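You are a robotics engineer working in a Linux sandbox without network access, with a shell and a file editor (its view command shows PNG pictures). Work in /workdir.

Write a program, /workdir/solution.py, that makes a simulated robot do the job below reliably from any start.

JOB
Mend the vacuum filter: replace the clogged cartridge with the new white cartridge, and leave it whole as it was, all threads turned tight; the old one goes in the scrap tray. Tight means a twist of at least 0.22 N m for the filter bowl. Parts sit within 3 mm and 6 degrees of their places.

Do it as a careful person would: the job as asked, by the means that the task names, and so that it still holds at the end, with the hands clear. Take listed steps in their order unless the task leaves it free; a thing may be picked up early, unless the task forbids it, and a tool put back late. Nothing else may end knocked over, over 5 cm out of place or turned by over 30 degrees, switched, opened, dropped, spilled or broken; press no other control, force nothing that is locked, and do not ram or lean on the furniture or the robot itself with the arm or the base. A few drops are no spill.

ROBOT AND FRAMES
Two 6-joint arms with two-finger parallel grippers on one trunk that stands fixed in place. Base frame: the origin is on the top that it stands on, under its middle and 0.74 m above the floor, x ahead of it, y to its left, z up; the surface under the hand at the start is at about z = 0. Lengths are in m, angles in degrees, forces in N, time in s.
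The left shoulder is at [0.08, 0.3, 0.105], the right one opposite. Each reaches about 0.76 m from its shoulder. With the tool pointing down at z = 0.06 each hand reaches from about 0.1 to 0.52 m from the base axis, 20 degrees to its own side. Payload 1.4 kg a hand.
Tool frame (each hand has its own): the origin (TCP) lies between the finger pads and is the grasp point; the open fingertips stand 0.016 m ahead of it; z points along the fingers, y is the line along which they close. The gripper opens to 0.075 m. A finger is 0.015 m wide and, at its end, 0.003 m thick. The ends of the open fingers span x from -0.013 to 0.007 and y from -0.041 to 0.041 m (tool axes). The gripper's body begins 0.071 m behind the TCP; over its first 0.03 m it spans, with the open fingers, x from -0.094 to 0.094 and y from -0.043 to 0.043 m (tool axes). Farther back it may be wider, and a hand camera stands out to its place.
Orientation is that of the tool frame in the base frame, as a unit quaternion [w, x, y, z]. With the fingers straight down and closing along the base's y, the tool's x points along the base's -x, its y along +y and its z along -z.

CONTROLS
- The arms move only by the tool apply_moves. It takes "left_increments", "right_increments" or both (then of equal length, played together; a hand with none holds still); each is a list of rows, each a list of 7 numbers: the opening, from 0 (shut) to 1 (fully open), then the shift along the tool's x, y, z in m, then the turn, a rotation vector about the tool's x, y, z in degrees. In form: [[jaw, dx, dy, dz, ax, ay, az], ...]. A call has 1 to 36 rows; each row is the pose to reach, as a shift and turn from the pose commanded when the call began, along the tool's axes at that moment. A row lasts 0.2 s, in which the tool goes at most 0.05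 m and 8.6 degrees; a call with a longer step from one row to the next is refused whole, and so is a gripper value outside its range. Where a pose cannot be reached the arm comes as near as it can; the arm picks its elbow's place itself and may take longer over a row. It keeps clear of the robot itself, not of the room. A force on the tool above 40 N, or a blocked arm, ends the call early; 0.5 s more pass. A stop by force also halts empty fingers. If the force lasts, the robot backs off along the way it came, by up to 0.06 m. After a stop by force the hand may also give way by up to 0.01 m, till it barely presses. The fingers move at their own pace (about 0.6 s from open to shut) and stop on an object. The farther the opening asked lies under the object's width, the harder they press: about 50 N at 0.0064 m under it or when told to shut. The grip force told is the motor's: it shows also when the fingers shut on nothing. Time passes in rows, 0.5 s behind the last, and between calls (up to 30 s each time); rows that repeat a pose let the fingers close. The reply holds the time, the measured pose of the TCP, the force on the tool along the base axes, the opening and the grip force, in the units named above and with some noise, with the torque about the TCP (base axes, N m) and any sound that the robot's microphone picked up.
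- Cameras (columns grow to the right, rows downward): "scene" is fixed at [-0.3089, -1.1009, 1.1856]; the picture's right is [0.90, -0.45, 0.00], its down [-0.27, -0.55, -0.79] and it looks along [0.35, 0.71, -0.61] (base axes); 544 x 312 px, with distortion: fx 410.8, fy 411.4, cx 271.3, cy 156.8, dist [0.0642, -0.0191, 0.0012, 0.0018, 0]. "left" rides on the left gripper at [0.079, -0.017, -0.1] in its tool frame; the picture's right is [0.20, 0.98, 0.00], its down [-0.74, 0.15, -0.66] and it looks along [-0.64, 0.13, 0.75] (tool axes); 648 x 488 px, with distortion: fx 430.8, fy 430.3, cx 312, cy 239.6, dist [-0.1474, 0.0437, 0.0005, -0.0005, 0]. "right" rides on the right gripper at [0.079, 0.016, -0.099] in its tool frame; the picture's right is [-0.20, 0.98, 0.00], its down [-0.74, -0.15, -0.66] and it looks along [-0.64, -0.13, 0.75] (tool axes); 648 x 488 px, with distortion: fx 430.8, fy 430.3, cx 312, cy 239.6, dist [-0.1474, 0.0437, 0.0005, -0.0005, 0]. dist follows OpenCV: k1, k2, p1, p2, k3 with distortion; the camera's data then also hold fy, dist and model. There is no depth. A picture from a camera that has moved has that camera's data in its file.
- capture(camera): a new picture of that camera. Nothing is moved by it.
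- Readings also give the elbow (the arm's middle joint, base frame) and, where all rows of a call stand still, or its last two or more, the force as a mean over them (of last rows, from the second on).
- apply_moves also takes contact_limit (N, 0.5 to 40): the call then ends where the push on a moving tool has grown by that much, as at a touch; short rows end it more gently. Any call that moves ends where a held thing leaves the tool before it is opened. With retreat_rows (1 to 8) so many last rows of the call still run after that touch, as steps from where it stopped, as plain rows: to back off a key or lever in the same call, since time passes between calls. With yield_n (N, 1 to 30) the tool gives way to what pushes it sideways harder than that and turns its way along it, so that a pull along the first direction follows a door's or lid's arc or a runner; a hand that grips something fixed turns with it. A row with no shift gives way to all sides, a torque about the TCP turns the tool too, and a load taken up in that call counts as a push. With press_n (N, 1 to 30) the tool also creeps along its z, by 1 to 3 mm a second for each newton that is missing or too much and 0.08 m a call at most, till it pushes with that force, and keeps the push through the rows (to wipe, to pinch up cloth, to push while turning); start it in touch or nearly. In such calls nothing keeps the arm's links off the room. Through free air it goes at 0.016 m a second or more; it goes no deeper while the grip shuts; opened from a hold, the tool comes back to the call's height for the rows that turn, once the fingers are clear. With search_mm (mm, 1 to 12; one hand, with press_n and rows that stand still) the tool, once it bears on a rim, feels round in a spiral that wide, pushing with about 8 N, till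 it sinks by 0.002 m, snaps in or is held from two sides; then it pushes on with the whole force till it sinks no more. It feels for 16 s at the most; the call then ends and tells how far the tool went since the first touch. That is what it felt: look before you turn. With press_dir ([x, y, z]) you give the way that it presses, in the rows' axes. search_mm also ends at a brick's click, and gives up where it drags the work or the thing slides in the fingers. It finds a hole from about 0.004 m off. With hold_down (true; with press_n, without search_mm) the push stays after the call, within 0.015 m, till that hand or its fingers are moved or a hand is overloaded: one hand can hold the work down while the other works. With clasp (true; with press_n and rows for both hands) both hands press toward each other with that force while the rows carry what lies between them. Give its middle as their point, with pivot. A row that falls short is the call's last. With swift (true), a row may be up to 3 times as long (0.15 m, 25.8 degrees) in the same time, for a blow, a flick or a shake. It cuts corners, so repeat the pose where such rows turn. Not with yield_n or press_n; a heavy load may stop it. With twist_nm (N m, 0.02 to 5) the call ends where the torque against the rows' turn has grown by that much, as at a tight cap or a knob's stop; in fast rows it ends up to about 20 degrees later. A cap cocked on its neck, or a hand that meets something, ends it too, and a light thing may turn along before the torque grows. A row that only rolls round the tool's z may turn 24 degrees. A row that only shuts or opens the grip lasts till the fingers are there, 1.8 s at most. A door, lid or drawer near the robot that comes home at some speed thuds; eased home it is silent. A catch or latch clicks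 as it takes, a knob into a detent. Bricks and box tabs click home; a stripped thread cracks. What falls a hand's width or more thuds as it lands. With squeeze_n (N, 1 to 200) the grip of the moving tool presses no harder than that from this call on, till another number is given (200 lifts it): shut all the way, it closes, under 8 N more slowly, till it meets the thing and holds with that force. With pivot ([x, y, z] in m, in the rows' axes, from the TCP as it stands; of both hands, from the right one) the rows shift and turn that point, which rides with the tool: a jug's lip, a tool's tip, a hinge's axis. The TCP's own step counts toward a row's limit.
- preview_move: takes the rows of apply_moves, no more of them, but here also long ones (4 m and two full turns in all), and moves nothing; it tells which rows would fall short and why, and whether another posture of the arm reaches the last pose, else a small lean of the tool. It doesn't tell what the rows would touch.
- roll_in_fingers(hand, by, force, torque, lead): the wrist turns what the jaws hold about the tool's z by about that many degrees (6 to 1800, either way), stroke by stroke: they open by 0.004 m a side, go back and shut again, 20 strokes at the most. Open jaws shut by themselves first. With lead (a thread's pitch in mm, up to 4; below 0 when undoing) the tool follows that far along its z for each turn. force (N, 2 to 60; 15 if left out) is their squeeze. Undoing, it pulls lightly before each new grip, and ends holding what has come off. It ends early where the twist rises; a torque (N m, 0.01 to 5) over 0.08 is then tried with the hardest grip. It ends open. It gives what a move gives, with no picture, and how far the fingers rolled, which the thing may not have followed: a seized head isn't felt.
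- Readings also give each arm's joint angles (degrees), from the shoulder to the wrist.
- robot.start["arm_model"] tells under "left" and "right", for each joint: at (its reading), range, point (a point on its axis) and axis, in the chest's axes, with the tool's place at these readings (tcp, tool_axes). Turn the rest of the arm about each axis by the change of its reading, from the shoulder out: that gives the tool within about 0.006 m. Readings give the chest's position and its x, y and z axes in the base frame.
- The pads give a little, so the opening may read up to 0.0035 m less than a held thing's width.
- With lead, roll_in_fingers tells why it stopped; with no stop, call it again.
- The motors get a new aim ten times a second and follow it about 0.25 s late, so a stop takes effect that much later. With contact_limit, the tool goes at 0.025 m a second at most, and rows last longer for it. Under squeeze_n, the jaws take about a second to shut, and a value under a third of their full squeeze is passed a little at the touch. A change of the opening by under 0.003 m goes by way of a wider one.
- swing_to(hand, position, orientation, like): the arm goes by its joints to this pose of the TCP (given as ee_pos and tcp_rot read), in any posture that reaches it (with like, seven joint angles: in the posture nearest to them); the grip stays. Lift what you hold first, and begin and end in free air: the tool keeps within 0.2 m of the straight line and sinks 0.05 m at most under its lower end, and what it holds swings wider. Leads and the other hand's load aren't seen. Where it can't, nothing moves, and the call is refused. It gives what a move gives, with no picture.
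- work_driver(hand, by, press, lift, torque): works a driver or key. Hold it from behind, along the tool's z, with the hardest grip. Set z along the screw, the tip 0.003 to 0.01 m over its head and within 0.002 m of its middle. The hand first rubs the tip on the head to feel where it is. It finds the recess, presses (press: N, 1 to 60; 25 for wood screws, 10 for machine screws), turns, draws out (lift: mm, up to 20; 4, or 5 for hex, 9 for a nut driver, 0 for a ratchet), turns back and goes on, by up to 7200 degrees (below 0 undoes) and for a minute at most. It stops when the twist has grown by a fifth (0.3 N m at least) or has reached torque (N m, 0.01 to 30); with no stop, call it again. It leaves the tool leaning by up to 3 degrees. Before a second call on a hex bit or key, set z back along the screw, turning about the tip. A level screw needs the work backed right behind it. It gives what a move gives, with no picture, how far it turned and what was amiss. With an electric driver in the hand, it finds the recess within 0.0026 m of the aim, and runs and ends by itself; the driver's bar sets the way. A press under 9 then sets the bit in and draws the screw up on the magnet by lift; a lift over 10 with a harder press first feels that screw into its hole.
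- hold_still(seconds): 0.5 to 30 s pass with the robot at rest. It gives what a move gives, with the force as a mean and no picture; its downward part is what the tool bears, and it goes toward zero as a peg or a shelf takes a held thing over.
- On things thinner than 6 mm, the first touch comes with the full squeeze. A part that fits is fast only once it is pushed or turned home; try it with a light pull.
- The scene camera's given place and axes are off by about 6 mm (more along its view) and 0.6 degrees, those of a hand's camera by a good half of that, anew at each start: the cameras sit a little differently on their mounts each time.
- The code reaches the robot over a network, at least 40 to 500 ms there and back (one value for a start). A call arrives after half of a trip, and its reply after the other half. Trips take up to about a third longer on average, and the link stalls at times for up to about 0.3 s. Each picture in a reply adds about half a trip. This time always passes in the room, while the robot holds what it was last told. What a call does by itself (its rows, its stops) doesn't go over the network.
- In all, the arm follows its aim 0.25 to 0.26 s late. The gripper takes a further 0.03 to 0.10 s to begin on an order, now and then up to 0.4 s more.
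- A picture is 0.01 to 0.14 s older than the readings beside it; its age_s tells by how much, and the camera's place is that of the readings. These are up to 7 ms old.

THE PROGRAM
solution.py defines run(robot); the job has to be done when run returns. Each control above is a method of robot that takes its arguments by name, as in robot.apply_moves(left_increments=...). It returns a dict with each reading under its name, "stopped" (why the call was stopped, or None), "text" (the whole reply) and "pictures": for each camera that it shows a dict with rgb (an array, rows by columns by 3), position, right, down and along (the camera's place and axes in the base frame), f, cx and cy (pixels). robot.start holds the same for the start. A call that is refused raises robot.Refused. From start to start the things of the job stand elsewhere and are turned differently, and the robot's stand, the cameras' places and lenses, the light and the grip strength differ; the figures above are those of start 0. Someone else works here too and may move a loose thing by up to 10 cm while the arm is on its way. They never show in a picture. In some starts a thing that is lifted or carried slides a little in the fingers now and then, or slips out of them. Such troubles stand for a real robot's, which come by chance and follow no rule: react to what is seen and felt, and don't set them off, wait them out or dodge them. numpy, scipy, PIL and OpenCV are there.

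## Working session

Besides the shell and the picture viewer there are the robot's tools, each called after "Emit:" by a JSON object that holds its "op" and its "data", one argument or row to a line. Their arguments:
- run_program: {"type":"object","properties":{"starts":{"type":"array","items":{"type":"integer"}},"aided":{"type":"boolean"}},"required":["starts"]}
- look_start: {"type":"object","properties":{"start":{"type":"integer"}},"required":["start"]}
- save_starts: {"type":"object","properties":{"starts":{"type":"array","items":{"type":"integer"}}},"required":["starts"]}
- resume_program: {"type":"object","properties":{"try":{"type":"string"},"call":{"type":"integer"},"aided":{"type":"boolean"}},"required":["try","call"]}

Start 0 reads:
time: 0.0
left_ee_pos: [0.3974, 0.2979, 0.1321]
left_tcp_rot: [-0.001, 0.0, 1.0, -0.002]
left_wrist_force: [0.7, 0.0, 0.9]
left_torque: [-0.01, -0.01, -0.01]
left_grip_width: 0.0752
left_grasp_force: 0.1
left_joint angles: [0.2, 24.9, 0.0, 72.5, 82.8, 89.8, 0.4]
left_elbow: [0.1891, 0.2972, 0.3447]
right_ee_pos: [0.3984, -0.2979, 0.1308]
right_tcp_rot: [0.001, 0.0, 1.0, 0.002]
right_wrist_force: [0.6, 0.4, 0.4]
right_torque: [0.0, 0.0, 0.03]
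right_grip_width: 0.075
right_grasp_force: 0.1
right_joint angles: [0.2, 24.9, 0.0, 72.8, 82.2, 89.8, 0.2]
right_elbow: [0.1908, -0.2982, 0.3463]
chest position: [0.0, -0.0, 0.1049]
chest axes: [[1.0, 0.0, 0.0], [0.0, 1.0, 0.0], [0.0, 0.0, 1.0]]
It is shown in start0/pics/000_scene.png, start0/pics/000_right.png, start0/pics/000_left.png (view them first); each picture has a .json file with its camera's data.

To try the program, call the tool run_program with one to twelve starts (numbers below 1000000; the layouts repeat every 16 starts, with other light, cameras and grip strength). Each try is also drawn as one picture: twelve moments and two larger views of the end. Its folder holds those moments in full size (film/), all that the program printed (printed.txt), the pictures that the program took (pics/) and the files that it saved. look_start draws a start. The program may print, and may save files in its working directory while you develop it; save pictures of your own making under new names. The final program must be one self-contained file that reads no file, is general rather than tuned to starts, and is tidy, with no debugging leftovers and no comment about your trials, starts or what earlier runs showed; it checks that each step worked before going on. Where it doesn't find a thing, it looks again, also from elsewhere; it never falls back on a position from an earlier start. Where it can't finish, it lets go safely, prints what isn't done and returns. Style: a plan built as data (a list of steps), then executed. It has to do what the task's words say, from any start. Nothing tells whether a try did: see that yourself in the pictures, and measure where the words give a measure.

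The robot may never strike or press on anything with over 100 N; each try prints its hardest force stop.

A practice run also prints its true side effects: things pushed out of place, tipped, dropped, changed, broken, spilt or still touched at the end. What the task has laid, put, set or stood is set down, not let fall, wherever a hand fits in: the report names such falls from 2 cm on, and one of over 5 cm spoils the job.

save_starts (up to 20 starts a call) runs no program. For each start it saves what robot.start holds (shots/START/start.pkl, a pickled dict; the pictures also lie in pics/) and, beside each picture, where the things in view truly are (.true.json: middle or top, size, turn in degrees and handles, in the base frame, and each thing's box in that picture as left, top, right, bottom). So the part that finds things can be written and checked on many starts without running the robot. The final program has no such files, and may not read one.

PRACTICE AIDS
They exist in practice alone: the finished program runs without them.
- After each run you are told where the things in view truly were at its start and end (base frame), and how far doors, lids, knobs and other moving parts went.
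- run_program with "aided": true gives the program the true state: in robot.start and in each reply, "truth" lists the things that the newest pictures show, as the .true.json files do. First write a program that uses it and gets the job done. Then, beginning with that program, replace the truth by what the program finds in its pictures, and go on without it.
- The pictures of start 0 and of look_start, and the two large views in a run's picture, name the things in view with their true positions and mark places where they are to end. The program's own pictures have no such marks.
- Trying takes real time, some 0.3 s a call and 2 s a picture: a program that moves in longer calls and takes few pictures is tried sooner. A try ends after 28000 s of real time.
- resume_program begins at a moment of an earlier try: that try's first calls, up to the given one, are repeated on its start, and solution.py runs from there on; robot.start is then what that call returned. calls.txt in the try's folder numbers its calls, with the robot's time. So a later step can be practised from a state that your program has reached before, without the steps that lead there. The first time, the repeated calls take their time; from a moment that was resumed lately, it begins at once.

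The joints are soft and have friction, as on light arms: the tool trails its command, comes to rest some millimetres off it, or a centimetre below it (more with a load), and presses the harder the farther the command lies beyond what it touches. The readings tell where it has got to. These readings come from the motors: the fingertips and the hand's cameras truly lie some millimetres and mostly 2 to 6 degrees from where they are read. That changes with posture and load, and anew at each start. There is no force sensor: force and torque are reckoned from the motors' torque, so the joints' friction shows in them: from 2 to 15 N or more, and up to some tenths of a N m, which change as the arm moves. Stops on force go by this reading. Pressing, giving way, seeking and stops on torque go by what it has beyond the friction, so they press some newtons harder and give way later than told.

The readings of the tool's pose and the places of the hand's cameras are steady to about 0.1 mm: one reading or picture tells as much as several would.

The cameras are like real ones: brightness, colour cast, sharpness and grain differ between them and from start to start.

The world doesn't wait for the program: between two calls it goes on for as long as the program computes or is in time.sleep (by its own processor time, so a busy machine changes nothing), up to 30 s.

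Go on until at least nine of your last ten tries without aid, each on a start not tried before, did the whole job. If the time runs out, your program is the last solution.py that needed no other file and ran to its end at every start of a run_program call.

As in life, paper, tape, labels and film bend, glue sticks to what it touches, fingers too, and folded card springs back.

```bash
cd /workdir; ls -laR . | head -50; cat start0/pics/*.json; nproc; free -g; python3 -c "import numpy, scipy, cv2; print(numpy.__version__, scipy.__version__, cv2.__version__)"
```

```text
.:
total 16
drwxr-xr-x  4 agent agent 4096 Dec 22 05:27 .
drwxr-xr-x 22 root  root  4096 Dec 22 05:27 ..
drwxr-xr-x  2 agent agent 4096 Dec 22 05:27 pics
drwxr-xr-x  3 agent agent 4096 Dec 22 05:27 start0

./pics:
total 8
drwxr-xr-x 2 agent agent 4096 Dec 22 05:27 .
drwxr-xr-x 4 agent agent 4096 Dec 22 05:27 ..

./start0:
total 12
drwxr-xr-x 3 agent agent 4096 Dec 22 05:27 .
drwxr-xr-x 4 agent agent 4096 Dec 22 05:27 ..
drwxr-xr-x 2 agent agent 4096 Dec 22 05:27 pics

./start0/pics:
total 884
drwxr-xr-x 2 agent agent   4096 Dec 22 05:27 .
drwxr-xr-x 3 agent agent   4096 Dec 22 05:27 ..
-rw-r--r-- 1 agent agent    278 Jan  1  1970 000_left.json
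-rw-r--r-- 1 agent agent 337737 Jan  1  1970 000_left.png
-rw-r--r-- 1 agent agent    279 Jan  1  1970 000_right.json
-rw-r--r-- 1 agent agent 306287 Jan  1  1970 000_right.png
-rw-r--r-- 1 agent agent    277 Jan  1  1970 000_scene.json
-rw-r--r-- 1 agent agent 235629 Jan  1  1970 000_scene.png
{"position": [0.3195, 0.2815, 0.2324], "right": [-0.2057, 0.9786, -0.0025], "down": [0.7396, 0.1572, 0.6545], "along": [0.6409, 0.1327, -0.7561], "f": 430.8, "cx": 312.0, "cy": 239.6, "fy": 430.3, "dist": [-0.1474, 0.0437, 0.0005, -0.0005, 0], "model": "radial", "age_s": 0.092}{"position": [0.3194, -0.2821, 0.2306], "right": [0.2019, 0.9794, 0.0033], "down": [0.7376, -0.1544, 0.6573], "along": [0.6443, -0.1303, -0.7536], "f": 430.8, "cx": 312.0, "cy": 239.6, "fy": 430.3, "dist": [-0.1474, 0.0437, 0.0005, -0.0005, 0], "model": "radial", "age_s": 0.085}{"position": [-0.3089, -1.1009, 1.1856], "right": [0.8952, -0.4457, 0.0], "down": [-0.2738, -0.5499, -0.789], "along": [0.3517, 0.7064, -0.6143], "f": 410.8, "cx": 271.3, "cy": 156.8, "fy": 411.4, "dist": [0.0642, -0.0191, 0.0012, 0.0018, 0], "model": "radial", "age_s": 0.098}2
               total        used        free      shared  buff/cache   available
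Mem:               3           0           3           0           0           3
Swap:              0           0           0
2.3.5 1.16.1 4.12.0
```

View /workdir/start0/pics/000_scene.png

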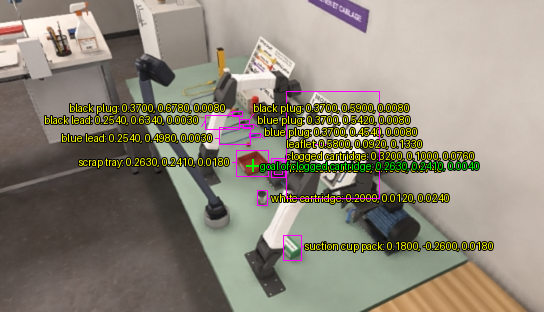

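View /workdir/start0/pics/000_right.png

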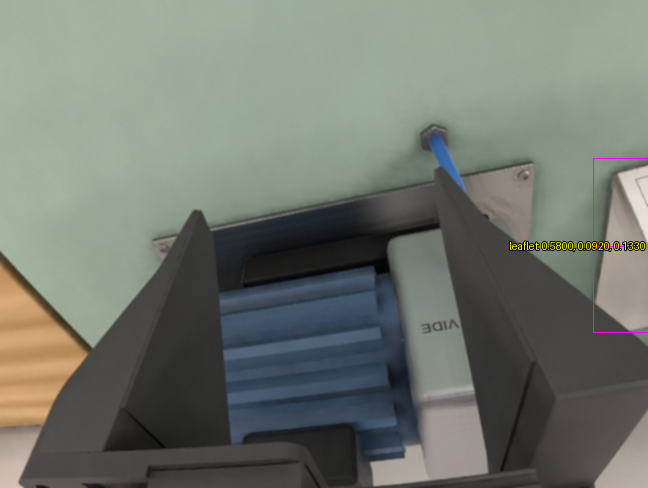

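View /workdir/start0/pics/000_left.png

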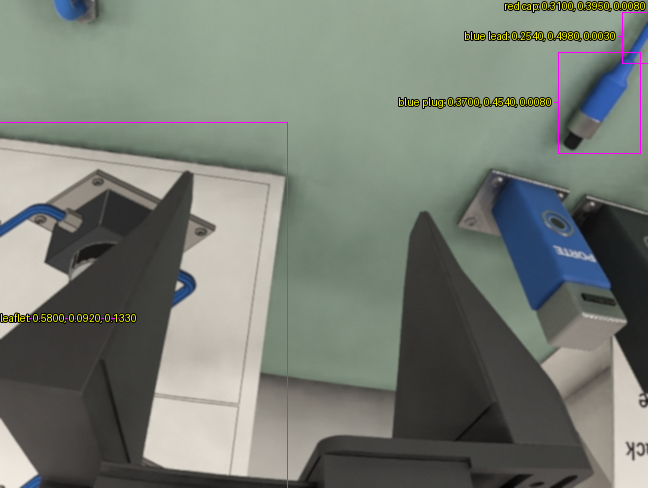

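Emit:
{"op": "save_starts", "data": {
  "starts": [0,1,2,3,4,5,6,7,8,9,10,11,12,13,14,15]
}}

```text
shots/0: start.pkl, pics/000_scene.true.json, pics/000_right.true.json, pics/000_left.true.json
shots/1: start.pkl, pics/000_scene.true.json, pics/000_right.true.json, pics/000_left.true.json
shots/2: start.pkl, pics/000_scene.true.json, pics/000_right.true.json, pics/000_left.true.json
shots/3: start.pkl, pics/000_scene.true.json, pics/000_right.true.json, pics/000_left.true.json
shots/4: start.pkl, pics/000_scene.true.json, pics/000_right.true.json, pics/000_left.true.json
shots/5: start.pkl, pics/000_scene.true.json, pics/000_right.true.json, pics/000_left.true.json
shots/6: start.pkl, pics/000_scene.true.json, pics/000_right.true.json, pics/000_left.true.json
shots/7: start.pkl, pics/000_scene.true.json, pics/000_right.true.json, pics/000_left.true.json
shots/8: start.pkl, pics/000_scene.true.json, pics/000_right.true.json, pics/000_left.true.json
shots/9: start.pkl, pics/000_scene.true.json, pics/000_right.true.json, pics/000_left.true.json
shots/10: start.pkl, pics/000_scene.true.json, pics/000_right.true.json, pics/000_left.true.json
shots/11: start.pkl, pics/000_scene.true.json, pics/000_right.true.json, pics/000_left.true.json
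shots/12: start.pkl, pics/000_scene.true.json, pics/000_right.true.json, pics/000_left.true.json
shots/13: start.pkl, pics/000_scene.true.json, pics/000_right.true.json, pics/000_left.true.json
shots/14: start.pkl, pics/000_scene.true.json, pics/000_right.true.json, pics/000_left.true.json
shots/15: start.pkl, pics/000_scene.true.json, pics/000_right.true.json, pics/000_left.true.json
```

Emit:
{"op": "look_start", "data": {
  "start": 1
}}

```text
time: 0.0
left_ee_pos: [0.3998, 0.2979, 0.1194]
left_tcp_rot: [0.003, -0.001, 1.0, -0.001]
left_wrist_force: [-0.9, -0.1, 0.1]
left_torque: [0.01, 0.0, 0.04]
left_grip_width: 0.0752
left_grasp_force: 0.0
left_joint angles: [0.2, 24.7, 0.0, 75.6, 79.3, 89.9, 0.3]
left_elbow: [0.1879, 0.2981, 0.3438]
right_ee_pos: [0.3971, -0.2973, 0.1317]
right_tcp_rot: [-0.002, 0.0, 1.0, 0.003]
right_wrist_force: [-0.5, 0.2, 0.9]
right_torque: [-0.02, -0.01, -0.02]
right_grip_width: 0.0747
right_grasp_force: 0.1
right_joint angles: [0.3, 24.9, 0.0, 72.6, 82.7, 89.6, 0.3]
right_elbow: [0.1898, -0.3026, 0.345]
chest position: [-0.0002, -0.0001, 0.1048]
chest axes: [[1.0, 0.0, 0.0], [0.0, 1.0, 0.0], [0.0, 0.0, 1.0]]
pictures: runs/002_start1/pics/000_scene.png, runs/002_start1/pics/000_right.png, runs/002_start1/pics/000_left.png
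```

```bash
cd /workdir; cat shots/0/pics/000_scene.true.json; echo; python3 -c "
import pickle
d=pickle.load(open('shots/0/start.pkl','rb'))
for k,v in d.items():
    if k=='pictures':
        for c,p in v.items(): print(c,{a:(b if a!='rgb' else b.shape) for a,b in p.items()})
    else: print(k,v)
"
```

```text
{"time_s": 0.0, "things": [{"name": "white cartridge", "centre": [0.2, 0.012, 0.024], "size": [0.036, 0.036, 0.048], "yaw": -123.0, "tilt": 0, "foot_top_z": [0.0, 0.048], "box": [257, 190, 267, 205]}, {"name": "filter bowl", "centre": [0.32, 0.1, 0.074], "size": [0.054, 0.053, 0.068], "yaw": -90.0, "tilt": 0, "foot_top_z": [0.04, 0.108], "box": [271, 158, 285, 177]}, {"name": "clogged cartridge", "centre": [0.32, 0.1, 0.076], "size": [0.036, 0.036, 0.048], "yaw": -90.0, "tilt": 0, "foot_top_z": [0.052, 0.1], "box": [274, 160, 282, 174]}, {"name": "scrap tray", "top": [0.263, 0.241, 0.004], "size": [0.1, 0.1], "yaw": -85.0}, {"name": "red cap", "centre": [0.31, 0.395, 0.008], "size": [0.019, 0.019, 0.016], "yaw": -180.0, "tilt": 0, "foot_top_z": [0.0, 0.016]}, {"name": "scrap tray", "centre": [0.263, 0.241, 0.018], "size": [0.11, 0.11, 0.035], "yaw": -85.0, "tilt": 0, "foot_top_z": [0.0, 0.035], "box": [236, 150, 268, 176]}, {"name": "blue plug", "centre": [0.37, 0.454, 0.008], "size": [0.016, 0.016, 0.057], "yaw": -90.0, "tilt": 90, "foot_top_z": [0.0, 0.016], "box": [249, 133, 260, 137]}, {"name": "suction cup pack", "centre": [0.18, -0.26, 0.018], "size": [0.075, 0.046, 0.036], "yaw": -80.0, "tilt": 0, "foot_top_z": [0.0, 0.036], "box": [283, 235, 301, 260]}, {"name": "leaflet", "centre": [0.58, 0.092, 0.133], "size": [0.42, 0.193, 0.265], "yaw": -86.0, "tilt": 0, "foot_top_z": [0.0, 0.265], "box": [286, 91, 379, 198]}, {"name": "blue plug", "centre": [0.37,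 0.542, 0.008], "size": [0.016, 0.016, 0.057], "yaw": -90.0, "tilt": 90, "foot_top_z": [0.0, 0.016], "box": [243, 124, 253, 128]}, {"name": "blue lead", "centre": [0.254, 0.498, 0.003], "corners": [[0.192, 0.472, 0.002], [0.344, 0.454, 0.008], [0.344, 0.542, 0.008], [0.189, 0.526, 0.002]], "top_z": 0.008, "box": [219, 127, 250, 144]}, {"name": "black plug", "centre": [0.37, 0.59, 0.008], "size": [0.016, 0.016, 0.057], "yaw": -90.0, "tilt": 90, "foot_top_z": [0.0, 0.016], "box": [239, 119, 249, 124]}, {"name": "black lead", "centre": [0.254, 0.634, 0.003], "corners": [[0.191, 0.607, 0.002], [0.344, 0.59, 0.008], [0.344, 0.678, 0.008], [0.193, 0.666, 0.002]], "top_z": 0.008, "box": [205, 115, 239, 129]}, {"name": "black plug", "centre": [0.37, 0.678, 0.008], "size": [0.016, 0.016, 0.057], "yaw": -90.0, "tilt": 90, "foot_top_z": [0.0, 0.016], "box": [232, 111, 242, 116]}]}
stopped None
text time: 0.0
left_ee_pos: [0.3974, 0.2979, 0.1321]
left_tcp_rot: [-0.001, 0.0, 1.0, -0.002]
left_wrist_force: [0.7, 0.0, 0.9]
left_torque: [-0.01, -0.01, -0.01]
left_grip_width: 0.0752
left_grasp_force: 0.1
left_joint angles: [0.2, 24.9, 0.0, 72.5, 82.8, 89.8, 0.4]
left_elbow: [0.1891, 0.2972, 0.3447]
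right_ee_pos: [0.3984, -0.2979, 0.1308]
right_tcp_rot: [0.001, 0.0, 1.0, 0.002]
right_wrist_force: [0.6, 0.4, 0.4]
right_torque: [0.0, 0.0, 0.03]
right_grip_width: 0.075
right_grasp_force: 0.1
right_joint angles: [0.2, 24.9, 0.0, 72.8, 82.2, 89.8, 0.2]
right_elbow: [0.1908, -0.2982, 0.3463]
chest position: [0.0, -0.0, 0.1049]
chest axes: [[1.0, 0.0, 0.0], [0.0, 1.0, 0.0], [0.0, 0.0, 1.0]]
time 0.0
left_ee_pos [0.3974, 0.2979, 0.1321]
left_tcp_rot [-0.001, 0.0, 1.0, -0.002]
left_wrist_force [0.7, 0.0, 0.9]
left_torque [-0.01, -0.01, -0.01]
left_grip_width 0.0752
left_grasp_force 0.1
left_joint angles [0.2, 24.9, 0.0, 72.5, 82.8, 89.8, 0.4]
left_elbow [0.1891, 0.2972, 0.3447]
right_ee_pos [0.3984, -0.2979, 0.1308]
right_tcp_rot [0.001, 0.0, 1.0, 0.002]
right_wrist_force [0.6, 0.4, 0.4]
right_torque [0.0, 0.0, 0.03]
right_grip_width 0.075
right_grasp_force 0.1
right_joint angles [0.2, 24.9, 0.0, 72.8, 82.2, 89.8, 0.2]
right_elbow [0.1908, -0.2982, 0.3463]
chest position [0.0, -0.0, 0.1049]
chest axes [[1.0, 0.0, 0.0], [0.0, 1.0, 0.0], [0.0, 0.0, 1.0]]
scene {'position': array([-0.3089, -1.1009,  1.1856]), 'right': array([ 0.8952, -0.4457,  0.    ]), 'down': array([-0.2738, -0.5499, -0.789 ]), 'along': array([ 0.3517,  0.7064, -0.6143]), 'f': 410.8, 'cx': 271.3, 'cy': 156.8, 'fy': 411.4, 'dist': array([ 0.0642, -0.0191,  0.0012,  0.0018,  0.    ]), 'model': 'radial', 'age_s': 0.098, 'rgb': (312, 544, 3)}
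right {'position': array([ 0.3194, -0.2821,  0.2306]), 'right': array([0.2019, 0.9794, 0.0033]), 'down': array([ 0.7376, -0.1544,  0.6573]), 'along': array([ 0.6443, -0.1303, -0.7536]), 'f': 430.8, 'cx': 312.0, 'cy': 239.6, 'fy': 430.3, 'dist': array([-0.1474,  0.0437,  0.0005, -0.0005,  0.    ]), 'model': 'radial', 'age_s': 0.085, 'rgb': (488, 648, 3)}
left {'position': array([0.3195, 0.2815, 0.2324]), 'right': array([-0.2057,  0.9786, -0.0025]), 'down': array([0.7396, 0.1572, 0.6545]), 'along': array([ 0.6409,  0.1327, -0.7561]), 'f': 430.8, 'cx': 312.0, 'cy': 239.6, 'fy': 430.3, 'dist': array([-0.1474,  0.0437,  0.0005, -0.0005,  0.    ]), 'model': 'radial', 'age_s': 0.092, 'rgb': (488, 648, 3)}
arm_model {'left': {'at': [0.23, 24.94, 0.0, 72.46, 82.75, 89.84, 0.38], 'range': [[-148.0, 173.0], [-88.0, 118.0], [0.0, 0.0], [2.0, 175.0], [-88.0, 88.0], [2.0, 178.0], [-118.0, 118.0]], 'point': [[0.06, 0.3, -0.0409], [0.08, 0.2999, 0.0], [0.08, 0.2999, 0.0], [0.1913, 0.2994, 0.2394], [0.442, 0.2984, 0.2674], [0.4813, 0.2983, 0.1933], [0.4417, 0.2983, 0.1581]], 'axis': [[0.0, 0.0, -1.0], [0.0041, 1.0, 0.0], [0.0, 0.0, 0.0], [0.0041, 1.0, 0.0], [0.0041, 1.0, 0.0], [1.0, -0.0041, -0.0026], [0.0026, 0.0028, 1.0]], 'slides': [False, False, False, False, False, False, False], 'tcp': [0.3974, 0.2979, 0.0272], 'tool_axes': [[-1.0, -0.0025, 0.0026], [-0.0025, 1.0, -0.0028], [-0.0026, -0.0028, -1.0]]}, 'right': {'at': [0.24, 24.9, 0.0, 72.79, 82.25, 89.81, 0.2], 'range': [[-148.0, 173.0], [-88.0, 118.0], [0.0, 0.0], [2.0, 175.0], [-88.0, 88.0], [2.0, 178.0], [-118.0, 118.0]], 'point': [[0.06, -0.3, -0.0409], [0.08, -0.2999, 0.0], [0.08, -0.2999, 0.0], [0.1911, -0.2994, 0.2395], [0.442, -0.2984, 0.2662], [0.4816, -0.2982, 0.1922], [0.4421, -0.2983, 0.1569]], 'axis': [[0.0, 0.0, 1.0],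 [-0.0042, 1.0, 0.0], [0.0, 0.0, 0.0], [-0.0042, 1.0, 0.0], [-0.0042, 1.0, 0.0], [-1.0, -0.0042, -0.0011], [0.0011, 0.0034, -1.0]], 'slides': [False, False, False, False, False, False, False], 'tcp': [0.3982, -0.2979, 0.0258], 'tool_axes': [[-1.0, -0.0008, -0.0011], [-0.0008, 1.0, 0.0034], [0.0011, 0.0034, -1.0]]}}
```

View /workdir/runs/002_start1/pics/000_scene.png

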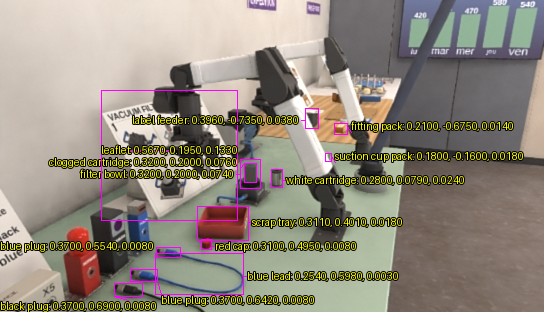

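```bash
cd /workdir; python3 -c "
import pickle,json,numpy as np,cv2
ims=[]
for s in range(16):
    d=pickle.load(open(f'shots/{s}/start.pkl','rb'))
    p=d['pictures']['scene']
    print(s,'cam',p['position'],p['along'],p['f'],p['rgb'].shape, 'hand f',d['pictures']['left']['f'],d['pictures']['left']['rgb'].shape, d['left_ee_pos'],d['right_ee_pos'])
    seen=set()
    for c in ['scene','left','right']:
      for t in json.load(open(f'shots/{s}/pics/000_{c}.true.json'))['things']:
        if t['name'] in ('white cartridge','filter bowl','clogged cartridge','scrap tray','leaflet','red cap','suction cup pack') and 'centre' in t and t['name'] not in seen:
            seen.add(t['name'])
            print('    ',c,t['name'],t['centre'],t['size'],t['yaw'],t.get('box'))
    im=cv2.resize(p['rgb'],(544,312)); ims.append(im)
for k in range(4):
    g=np.vstack([np.hstack(ims[k*4+i*2:k*4+i*2+2]) for i in range(2)])
    cv2.imwrite(f'pics/scenes{k}.png',cv2.resize(g,None,fx=1.7,fy=1.7,interpolation=cv2.INTER_CUBIC)[...,::-1])
"
```

```text
0 cam [-0.3089 -1.1009  1.1856] [ 0.3517  0.7064 -0.6143] 410.8 (312, 544, 3) hand f 430.8 (488, 648, 3) [0.3974, 0.2979, 0.1321] [0.3984, -0.2979, 0.1308]
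     scene white cartridge [0.2, 0.012, 0.024] [0.036, 0.036, 0.048] -123.0 [257, 190, 267, 205]
     scene filter bowl [0.32, 0.1, 0.074] [0.054, 0.053, 0.068] -90.0 [271, 158, 285, 177]
     scene clogged cartridge [0.32, 0.1, 0.076] [0.036, 0.036, 0.048] -90.0 [274, 160, 282, 174]
     scene red cap [0.31, 0.395, 0.008] [0.019, 0.019, 0.016] -180.0 None
     scene scrap tray [0.263, 0.241, 0.018] [0.11, 0.11, 0.035] -85.0 [236, 150, 268, 176]
     scene suction cup pack [0.18, -0.26, 0.018] [0.075, 0.046, 0.036] -80.0 [283, 235, 301, 260]
     scene leaflet [0.58, 0.092, 0.133] [0.42, 0.193, 0.265] -86.0 [286, 91, 379, 198]
1 cam [-0.0991  1.235   0.4803] [ 0.3226 -0.895  -0.3082] 410.8 (312, 544, 3) hand f 430.8 (488, 648, 3) [0.3998, 0.2979, 0.1194] [0.3971, -0.2973, 0.1317]
     scene white cartridge [0.28, 0.079, 0.024] [0.036, 0.036, 0.048] 154.0 [271, 169, 282, 187]
     scene filter bowl [0.32, 0.2, 0.074] [0.054, 0.053, 0.068] -90.0 [240, 159, 260, 188]
     scene clogged cartridge [0.32, 0.2, 0.076] [0.036, 0.036, 0.048] -90.0 [244, 163, 256, 182]
     scene scrap tray [0.311, 0.401, 0.018] [0.11, 0.11, 0.035] -74.0 [197, 206, 248, 240]
     scene leaflet [0.567, 0.195, 0.133] [0.42, 0.193, 0.265] -95.0 [101, 90, 237, 220]
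     scene red cap [0.31, 0.495, 0.008] [0.019, 0.019, 0.016] -180.0 [201, 239, 211, 249]
     scene suction cup pack [0.18, -0.16, 0.018] [0.075, 0.046, 0.036] -80.0 [325, 153, 331, 161]
2 cam [-0.3831 -0.5319  1.0861] [ 0.4586  0.5608 -0.6894] 410.8 (312, 544, 3) hand f 430.8 (488, 648, 3) [0.3067, 0.2977, 0.134] [0.397, -0.298, 0.1314]
     scene white cartridge [0.269, 0.031, 0.024] [0.036, 0.036, 0.048] -62.0 [313, 201, 325, 219]
     scene filter bowl [0.27, 0.2, 0.074] [0.054, 0.053, 0.068] -90.0 [278, 158, 294, 182]
     scene clogged cartridge [0.27, 0.2, 0.076] [0.036, 0.036, 0.048] -90.0 [280, 161, 291, 178]
     scene scrap tray [0.258, 0.361, 0.018] [0.11, 0.11, 0.035] -96.0 [235, 141, 274, 175]
     scene leaflet [0.452, 0.208, 0.133] [0.42, 0.193, 0.265] -94.0 [268, 69, 387, 208]
     scene red cap [0.26, 0.495, 0.008] [0.019, 0.019, 0.016] -180.0 [232, 138, 237, 144]
     scene suction cup pack [0.13, -0.16, 0.018] [0.075, 0.046, 0.036] -80.0 [314, 261, 347, 294]
3 cam [-0.1133 -0.5605  0.7489] [ 0.4172  0.6837 -0.5988] 410.8 (312, 544, 3) hand f 430.8 (488, 648, 3) [0.397, 0.2977, 0.1313] [0.3979, -0.2981, 0.1307]
     scene white cartridge [0.308, 0.053, 0.024] [0.036, 0.036, 0.048] -168.0 [282, 202, 297, 225]
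     scene filter bowl [0.32, 0.2, 0.074] [0.054, 0.053, 0.068] -90.0 [253, 150, 274, 181]
     scene clogged cartridge [0.32, 0.2, 0.076] [0.036, 0.036, 0.048] -90.0 [257, 154, 271, 176]
     scene leaflet [0.584, 0.296, 0.133] [0.42, 0.193, 0.265] -94.0 [266, 36, 392, 189]
     scene scrap tray [0.26, 0.352, 0.018] [0.11, 0.11, 0.035] -111.0 [201, 143, 241, 178]
     scene red cap [0.31, 0.495, 0.008] [0.019, 0.019, 0.016] -180.0 [213, 131, 219, 139]
     scene suction cup pack [0.18, -0.16, 0.018] [0.075, 0.046, 0.036] -80.0 [274, 281, 307, 314]
4 cam [ 0.0196 -0.403   0.8686] [ 0.303  0.609 -0.733] 410.8 (312, 544, 3) hand f 430.8 (488, 648, 3) [0.3991, 0.2976, 0.1215] [0.397, -0.2981, 0.1315]
     scene white cartridge [0.393, 0.065, 0.024] [0.036, 0.036, 0.048] -118.0 [310, 206, 326, 229]
     scene filter bowl [0.32, 0.1, 0.074] [0.054, 0.053, 0.068] -90.0 [274, 189, 298, 224]
     scene clogged cartridge [0.32, 0.1, 0.076] [0.036, 0.036, 0.048] -90.0 [278, 193, 294, 218]
     scene scrap tray [0.321, 0.272, 0.018] [0.11, 0.11, 0.035] -102.0 [233, 151, 281, 194]
     scene red cap [0.31, 0.395, 0.008] [0.019, 0.019, 0.016] -180.0 [232, 143, 239, 151]
     scene leaflet [0.561, 0.133, 0.133] [0.42, 0.193, 0.265] -84.0 [285, 55, 470, 257]
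5 cam [-0.2849 -0.7349  0.9655] [ 0.4446  0.6495 -0.6169] 410.8 (312, 544, 3) hand f 430.8 (488, 648, 3) [0.3996, 0.2977, 0.1105] [0.399, -0.2979, 0.1309]
     scene white cartridge [0.219, 0.221, 0.024] [0.036, 0.036, 0.048] 0.0 [235, 169, 246, 185]
     scene filter bowl [0.32, 0.15, 0.074] [0.054, 0.053, 0.068] -90.0 [267, 154, 284, 179]
     scene clogged cartridge [0.32, 0.15, 0.076] [0.036, 0.036, 0.048] -90.0 [271, 157, 281, 174]
     scene scrap tray [0.309, 0.321, 0.018] [0.11, 0.11, 0.035] -88.0 [228, 139, 267, 170]
     scene red cap [0.31, 0.445, 0.008] [0.019, 0.019, 0.016] -180.0 [228, 138, 234, 143]
     scene leaflet [0.581, 0.137, 0.133] [0.42, 0.193, 0.265] -94.0 [284, 68, 400, 189]
     scene suction cup pack [0.18, -0.21, 0.018] [0.075, 0.046, 0.036] -80.0 [293, 253, 305, 270]
6 cam [-0.4692 -0.6485  0.9287] [ 0.6299  0.5472 -0.5512] 410.8 (312, 544, 3) hand f 430.8 (488, 648, 3) [0.398, 0.2981, 0.1347] [0.3976, -0.2978, 0.1317]
     scene white cartridge [0.426, 0.01, 0.024] [0.036, 0.036, 0.048] 121.0 [290, 195, 301, 212]
     scene filter bowl [0.32, 0.2, 0.074] [0.054, 0.053, 0.068] -90.0 [227, 173, 243, 197]
     scene clogged cartridge [0.32, 0.2, 0.076] [0.036, 0.036, 0.048] -90.0 [229, 176, 240, 193]
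     scene scrap tray [0.266, 0.339, 0.018] [0.11, 0.11, 0.035] -100.0 [177, 174, 218, 205]
     scene leaflet [0.593, 0.27, 0.133] [0.42, 0.193, 0.265] -92.0 [219, 91, 325, 193]
     scene red cap [0.31, 0.495, 0.008] [0.019, 0.019, 0.016] -180.0 [178, 167, 184, 173]
     scene suction cup pack [0.18, -0.16, 0.018] [0.075, 0.046, 0.036] -80.0 [275, 257, 305, 285]
7 cam [-0.3162 -0.5726  0.663 ] [ 0.6138  0.6087 -0.5027] 410.8 (312, 544, 3) hand f 430.8 (488, 648, 3) [0.3991, 0.2974, 0.1214] [0.3986, -0.2982, 0.1309]
     scene white cartridge [0.131, -0.069, 0.024] [0.036, 0.036, 0.048] 1.0 [243, 242, 260, 270]
     scene filter bowl [0.32, 0.1, 0.074] [0.054, 0.053, 0.068] -90.0 [250, 158, 271, 190]
     scene clogged cartridge [0.32, 0.1, 0.076] [0.036, 0.036, 0.048] -90.0 [253, 162, 267, 185]
     scene red cap [0.31, 0.395, 0.008] [0.019, 0.019, 0.016] -180.0 [189, 154, 197, 161]
     scene scrap tray [0.258, 0.231, 0.018] [0.11, 0.11, 0.035] -116.0 [189, 164, 236, 200]
     scene suction cup pack [0.18, -0.26, 0.018] [0.075, 0.046, 0.036] -80.0 [349, 288, 360, 314]
     scene leaflet [0.601, 0.132, 0.133] [0.42, 0.193, 0.265] -93.0 [251, 57, 396, 193]
8 cam [-0.0013 -0.4426  0.8707] [ 0.2329  0.6773 -0.6978] 410.8 (312, 544, 3) hand f 430.8 (488, 648, 3) [0.3982, 0.2977, 0.1331] [0.399, -0.2979, 0.1309]
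     scene white cartridge [0.327, 0.093, 0.024] [0.036, 0.036, 0.048] 43.0 [316, 218, 333, 241]
     scene filter bowl [0.32, 0.2, 0.074] [0.054, 0.053, 0.068] -90.0 [295, 171, 317, 204]
     scene clogged cartridge [0.32, 0.2, 0.076] [0.036, 0.036, 0.048] -90.0 [299, 176, 313, 198]
     scene leaflet [0.536, 0.225, 0.133] [0.42, 0.193, 0.265] -89.0 [311, 59, 465, 248]
     scene scrap tray [0.252, 0.375, 0.018] [0.11, 0.11, 0.035] -115.0 [240, 146, 281, 182]
     scene red cap [0.31, 0.495, 0.008] [0.019, 0.019, 0.016] -180.0 [263, 133, 270, 141]
9 cam [-0.0265 -0.5333  0.7741] [ 0.3102  0.664  -0.6804] 410.8 (312, 544, 3) hand f 430.8 (488, 648, 3) [0.397, 0.2978, 0.1265] [0.3983, -0.298, 0.127]
     scene white cartridge [0.374, 0.172, 0.024] [0.036, 0.036, 0.048] 102.0 [283, 147, 297, 170]
     scene filter bowl [0.27, 0.15, 0.074] [0.054, 0.053, 0.068] -90.0 [247, 144, 269, 178]
     scene clogged cartridge [0.27, 0.15, 0.076] [0.036, 0.036, 0.048] -90.0 [250, 149, 265, 173]
     scene scrap tray [0.235, 0.338, 0.018] [0.11, 0.11, 0.035] -88.0 [195, 119, 244, 159]
     scene leaflet [0.519, 0.118, 0.133] [0.42, 0.193, 0.265] -92.0 [282, 33, 442, 227]
     scene red cap [0.26, 0.445, 0.008] [0.019, 0.019, 0.016] -180.0 [212, 114, 219, 122]
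     scene suction cup pack [0.13, -0.21, 0.018] [0.075, 0.046, 0.036] -80.0 [247, 298, 274, 314]
10 cam [-0.216  -0.4252  0.7354] [ 0.4983  0.6056 -0.6205] 410.8 (312, 544, 3) hand f 430.8 (488, 648, 3) [0.3978, 0.2978, 0.1317] [0.3988, -0.2974, 0.1307]
     scene white cartridge [0.344, -0.152, 0.024] [0.036, 0.036, 0.048] -100.0 [382, 244, 403, 273]
     scene filter bowl [0.32, 0.1, 0.074] [0.054, 0.053, 0.068] -90.0 [291, 166, 316, 201]
     scene clogged cartridge [0.32, 0.1, 0.076] [0.036, 0.036, 0.048] -90.0 [296, 170, 312, 195]
     scene scrap tray [0.289, 0.266, 0.018] [0.11, 0.11, 0.035] -77.0 [224, 150, 279, 195]
     scene red cap [0.31, 0.395, 0.008] [0.019, 0.019, 0.016] -180.0 [228, 146, 235, 154]
     scene leaflet [0.522, 0.066, 0.133] [0.42, 0.193, 0.265] -96.0 [291, 53, 481, 247]
11 cam [-0.2819 -0.4524  0.6276] [ 0.6719  0.54   -0.5069] 410.8 (312, 544, 3) hand f 430.8 (488, 648, 3) [0.3986, 0.298, 0.1314] [0.3983, -0.2977, 0.1308]
     scene white cartridge [0.303, -0.183, 0.024] [0.036, 0.036, 0.048] -167.0 [336, 243, 352, 272]
     scene filter bowl [0.32, 0.1, 0.074] [0.054, 0.053, 0.068] -90.0 [236, 168, 259, 203]
     scene clogged cartridge [0.32, 0.1, 0.076] [0.036, 0.036, 0.048] -90.0 [240, 172, 255, 197]
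     scene scrap tray [0.374, 0.28, 0.018] [0.11, 0.11, 0.035] -108.0 [187, 153, 239, 190]
     scene red cap [0.31, 0.395, 0.008] [0.019, 0.019, 0.016] -180.0 [165, 166, 173, 174]
     scene leaflet [0.599, 0.168, 0.133] [0.42, 0.193, 0.265] -94.0 [223, 54, 374, 198]
12 cam [-0.3001 -0.6318  1.0758] [ 0.4555  0.5657 -0.6874] 410.8 (312, 544, 3) hand f 430.8 (488, 648, 3) [0.3994, 0.2978, 0.1166] [0.3979, -0.2982, 0.1308]
     scene white cartridge [0.198, 0.068, 0.024] [0.036, 0.036, 0.048] 115.0 [247, 200, 258, 217]
     scene filter bowl [0.32, 0.2, 0.074] [0.054, 0.053, 0.068] -90.0 [249, 149, 265, 172]
     scene clogged cartridge [0.32, 0.2, 0.076] [0.036, 0.036, 0.048] -90.0 [252, 151, 263, 168]
     scene scrap tray [0.28, 0.372, 0.018] [0.11, 0.11, 0.035] -116.0 [205, 136, 238, 165]
     scene leaflet [0.563, 0.173, 0.133] [0.42, 0.193, 0.265] -87.0 [257, 63, 378, 190]
     scene red cap [0.31, 0.495, 0.008] [0.019, 0.019, 0.016] -180.0 [208, 129, 213, 135]
     scene suction cup pack [0.18, -0.16, 0.018] [0.075, 0.046, 0.036] -80.0 [279, 245, 309, 277]
13 cam [-0.2848 -1.1588  1.0987] [ 0.3317  0.7616 -0.5567] 410.8 (312, 544, 3) hand f 430.8 (488, 648, 3) [0.3978, 0.2977, 0.1313] [0.3977, -0.2978, 0.1306]
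     scene white cartridge [0.259, 0.046, 0.024] [0.036, 0.036, 0.048] 16.0 [271, 185, 278, 199]
     scene filter bowl [0.32, 0.2, 0.074] [0.054, 0.053, 0.068] -90.0 [267, 150, 279, 169]
     scene clogged cartridge [0.32, 0.2, 0.076] [0.036, 0.036, 0.048] -90.0 [269, 152, 277, 166]
     scene scrap tray [0.25, 0.366, 0.018] [0.11, 0.11, 0.035] -68.0 [229, 143, 261, 166]
     scene leaflet [0.587, 0.164, 0.133] [0.42, 0.193, 0.265] -83.0 [287, 91, 377, 194]
     scene suction cup pack [0.18, -0.16, 0.018] [0.075, 0.046, 0.036] -80.0 [267, 224, 289, 240]
14 cam [0.218  0.8607 0.4698] [ 0.0373 -0.8826 -0.4687] 410.8 (312, 544, 3) hand f 430.8 (488, 648, 3) [0.3998, 0.2979, 0.1066] [0.3975, -0.2979, 0.1309]
     scene white cartridge [0.247, 0.103, 0.024] [0.036, 0.036, 0.048] 50.0 [265, 167, 282, 195]
     scene filter bowl [0.32, 0.2, 0.074] [0.054, 0.053, 0.068] -90.0 [217, 161, 248, 207]
     scene clogged cartridge [0.32, 0.2, 0.076] [0.036, 0.036, 0.048] -90.0 [222, 167, 243, 198]
     scene scrap tray [0.259, 0.322, 0.018] [0.11, 0.11, 0.035] -74.0 [223, 221, 302, 288]
     scene leaflet [0.564, 0.167, 0.133] [0.42, 0.193, 0.265] -103.0 [-5, 64, 202, 288]
     scene suction cup pack [0.18, -0.16, 0.018] [0.075, 0.046, 0.036] -80.0 [291, 122, 313, 146]
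15 cam [-0.4032 -0.3872  0.6441] [ 0.596   0.6634 -0.4523] 410.8 (312, 544, 3) hand f 430.8 (488, 648, 3) [0.3067, 0.2977, 0.1309] [0.3994, -0.2978, 0.1305]
     scene white cartridge [0.28, 0.087, 0.024] [0.036, 0.036, 0.048] 64.0 [342, 222, 359, 248]
     scene filter bowl [0.27, 0.2, 0.074] [0.054, 0.053, 0.068] -90.0 [302, 183, 325, 217]
     scene clogged cartridge [0.27, 0.2, 0.076] [0.036, 0.036, 0.048] -90.0 [307, 188, 321, 211]
     scene scrap tray [0.27, 0.371, 0.018] [0.11, 0.11, 0.035] -82.0 [262, 175, 295, 211]
     scene leaflet [0.486, 0.27, 0.133] [0.42, 0.193, 0.265] -97.0 [278, 90, 431, 232]
     scene red cap [0.26, 0.495, 0.008] [0.019, 0.019, 0.016] -180.0 None
```

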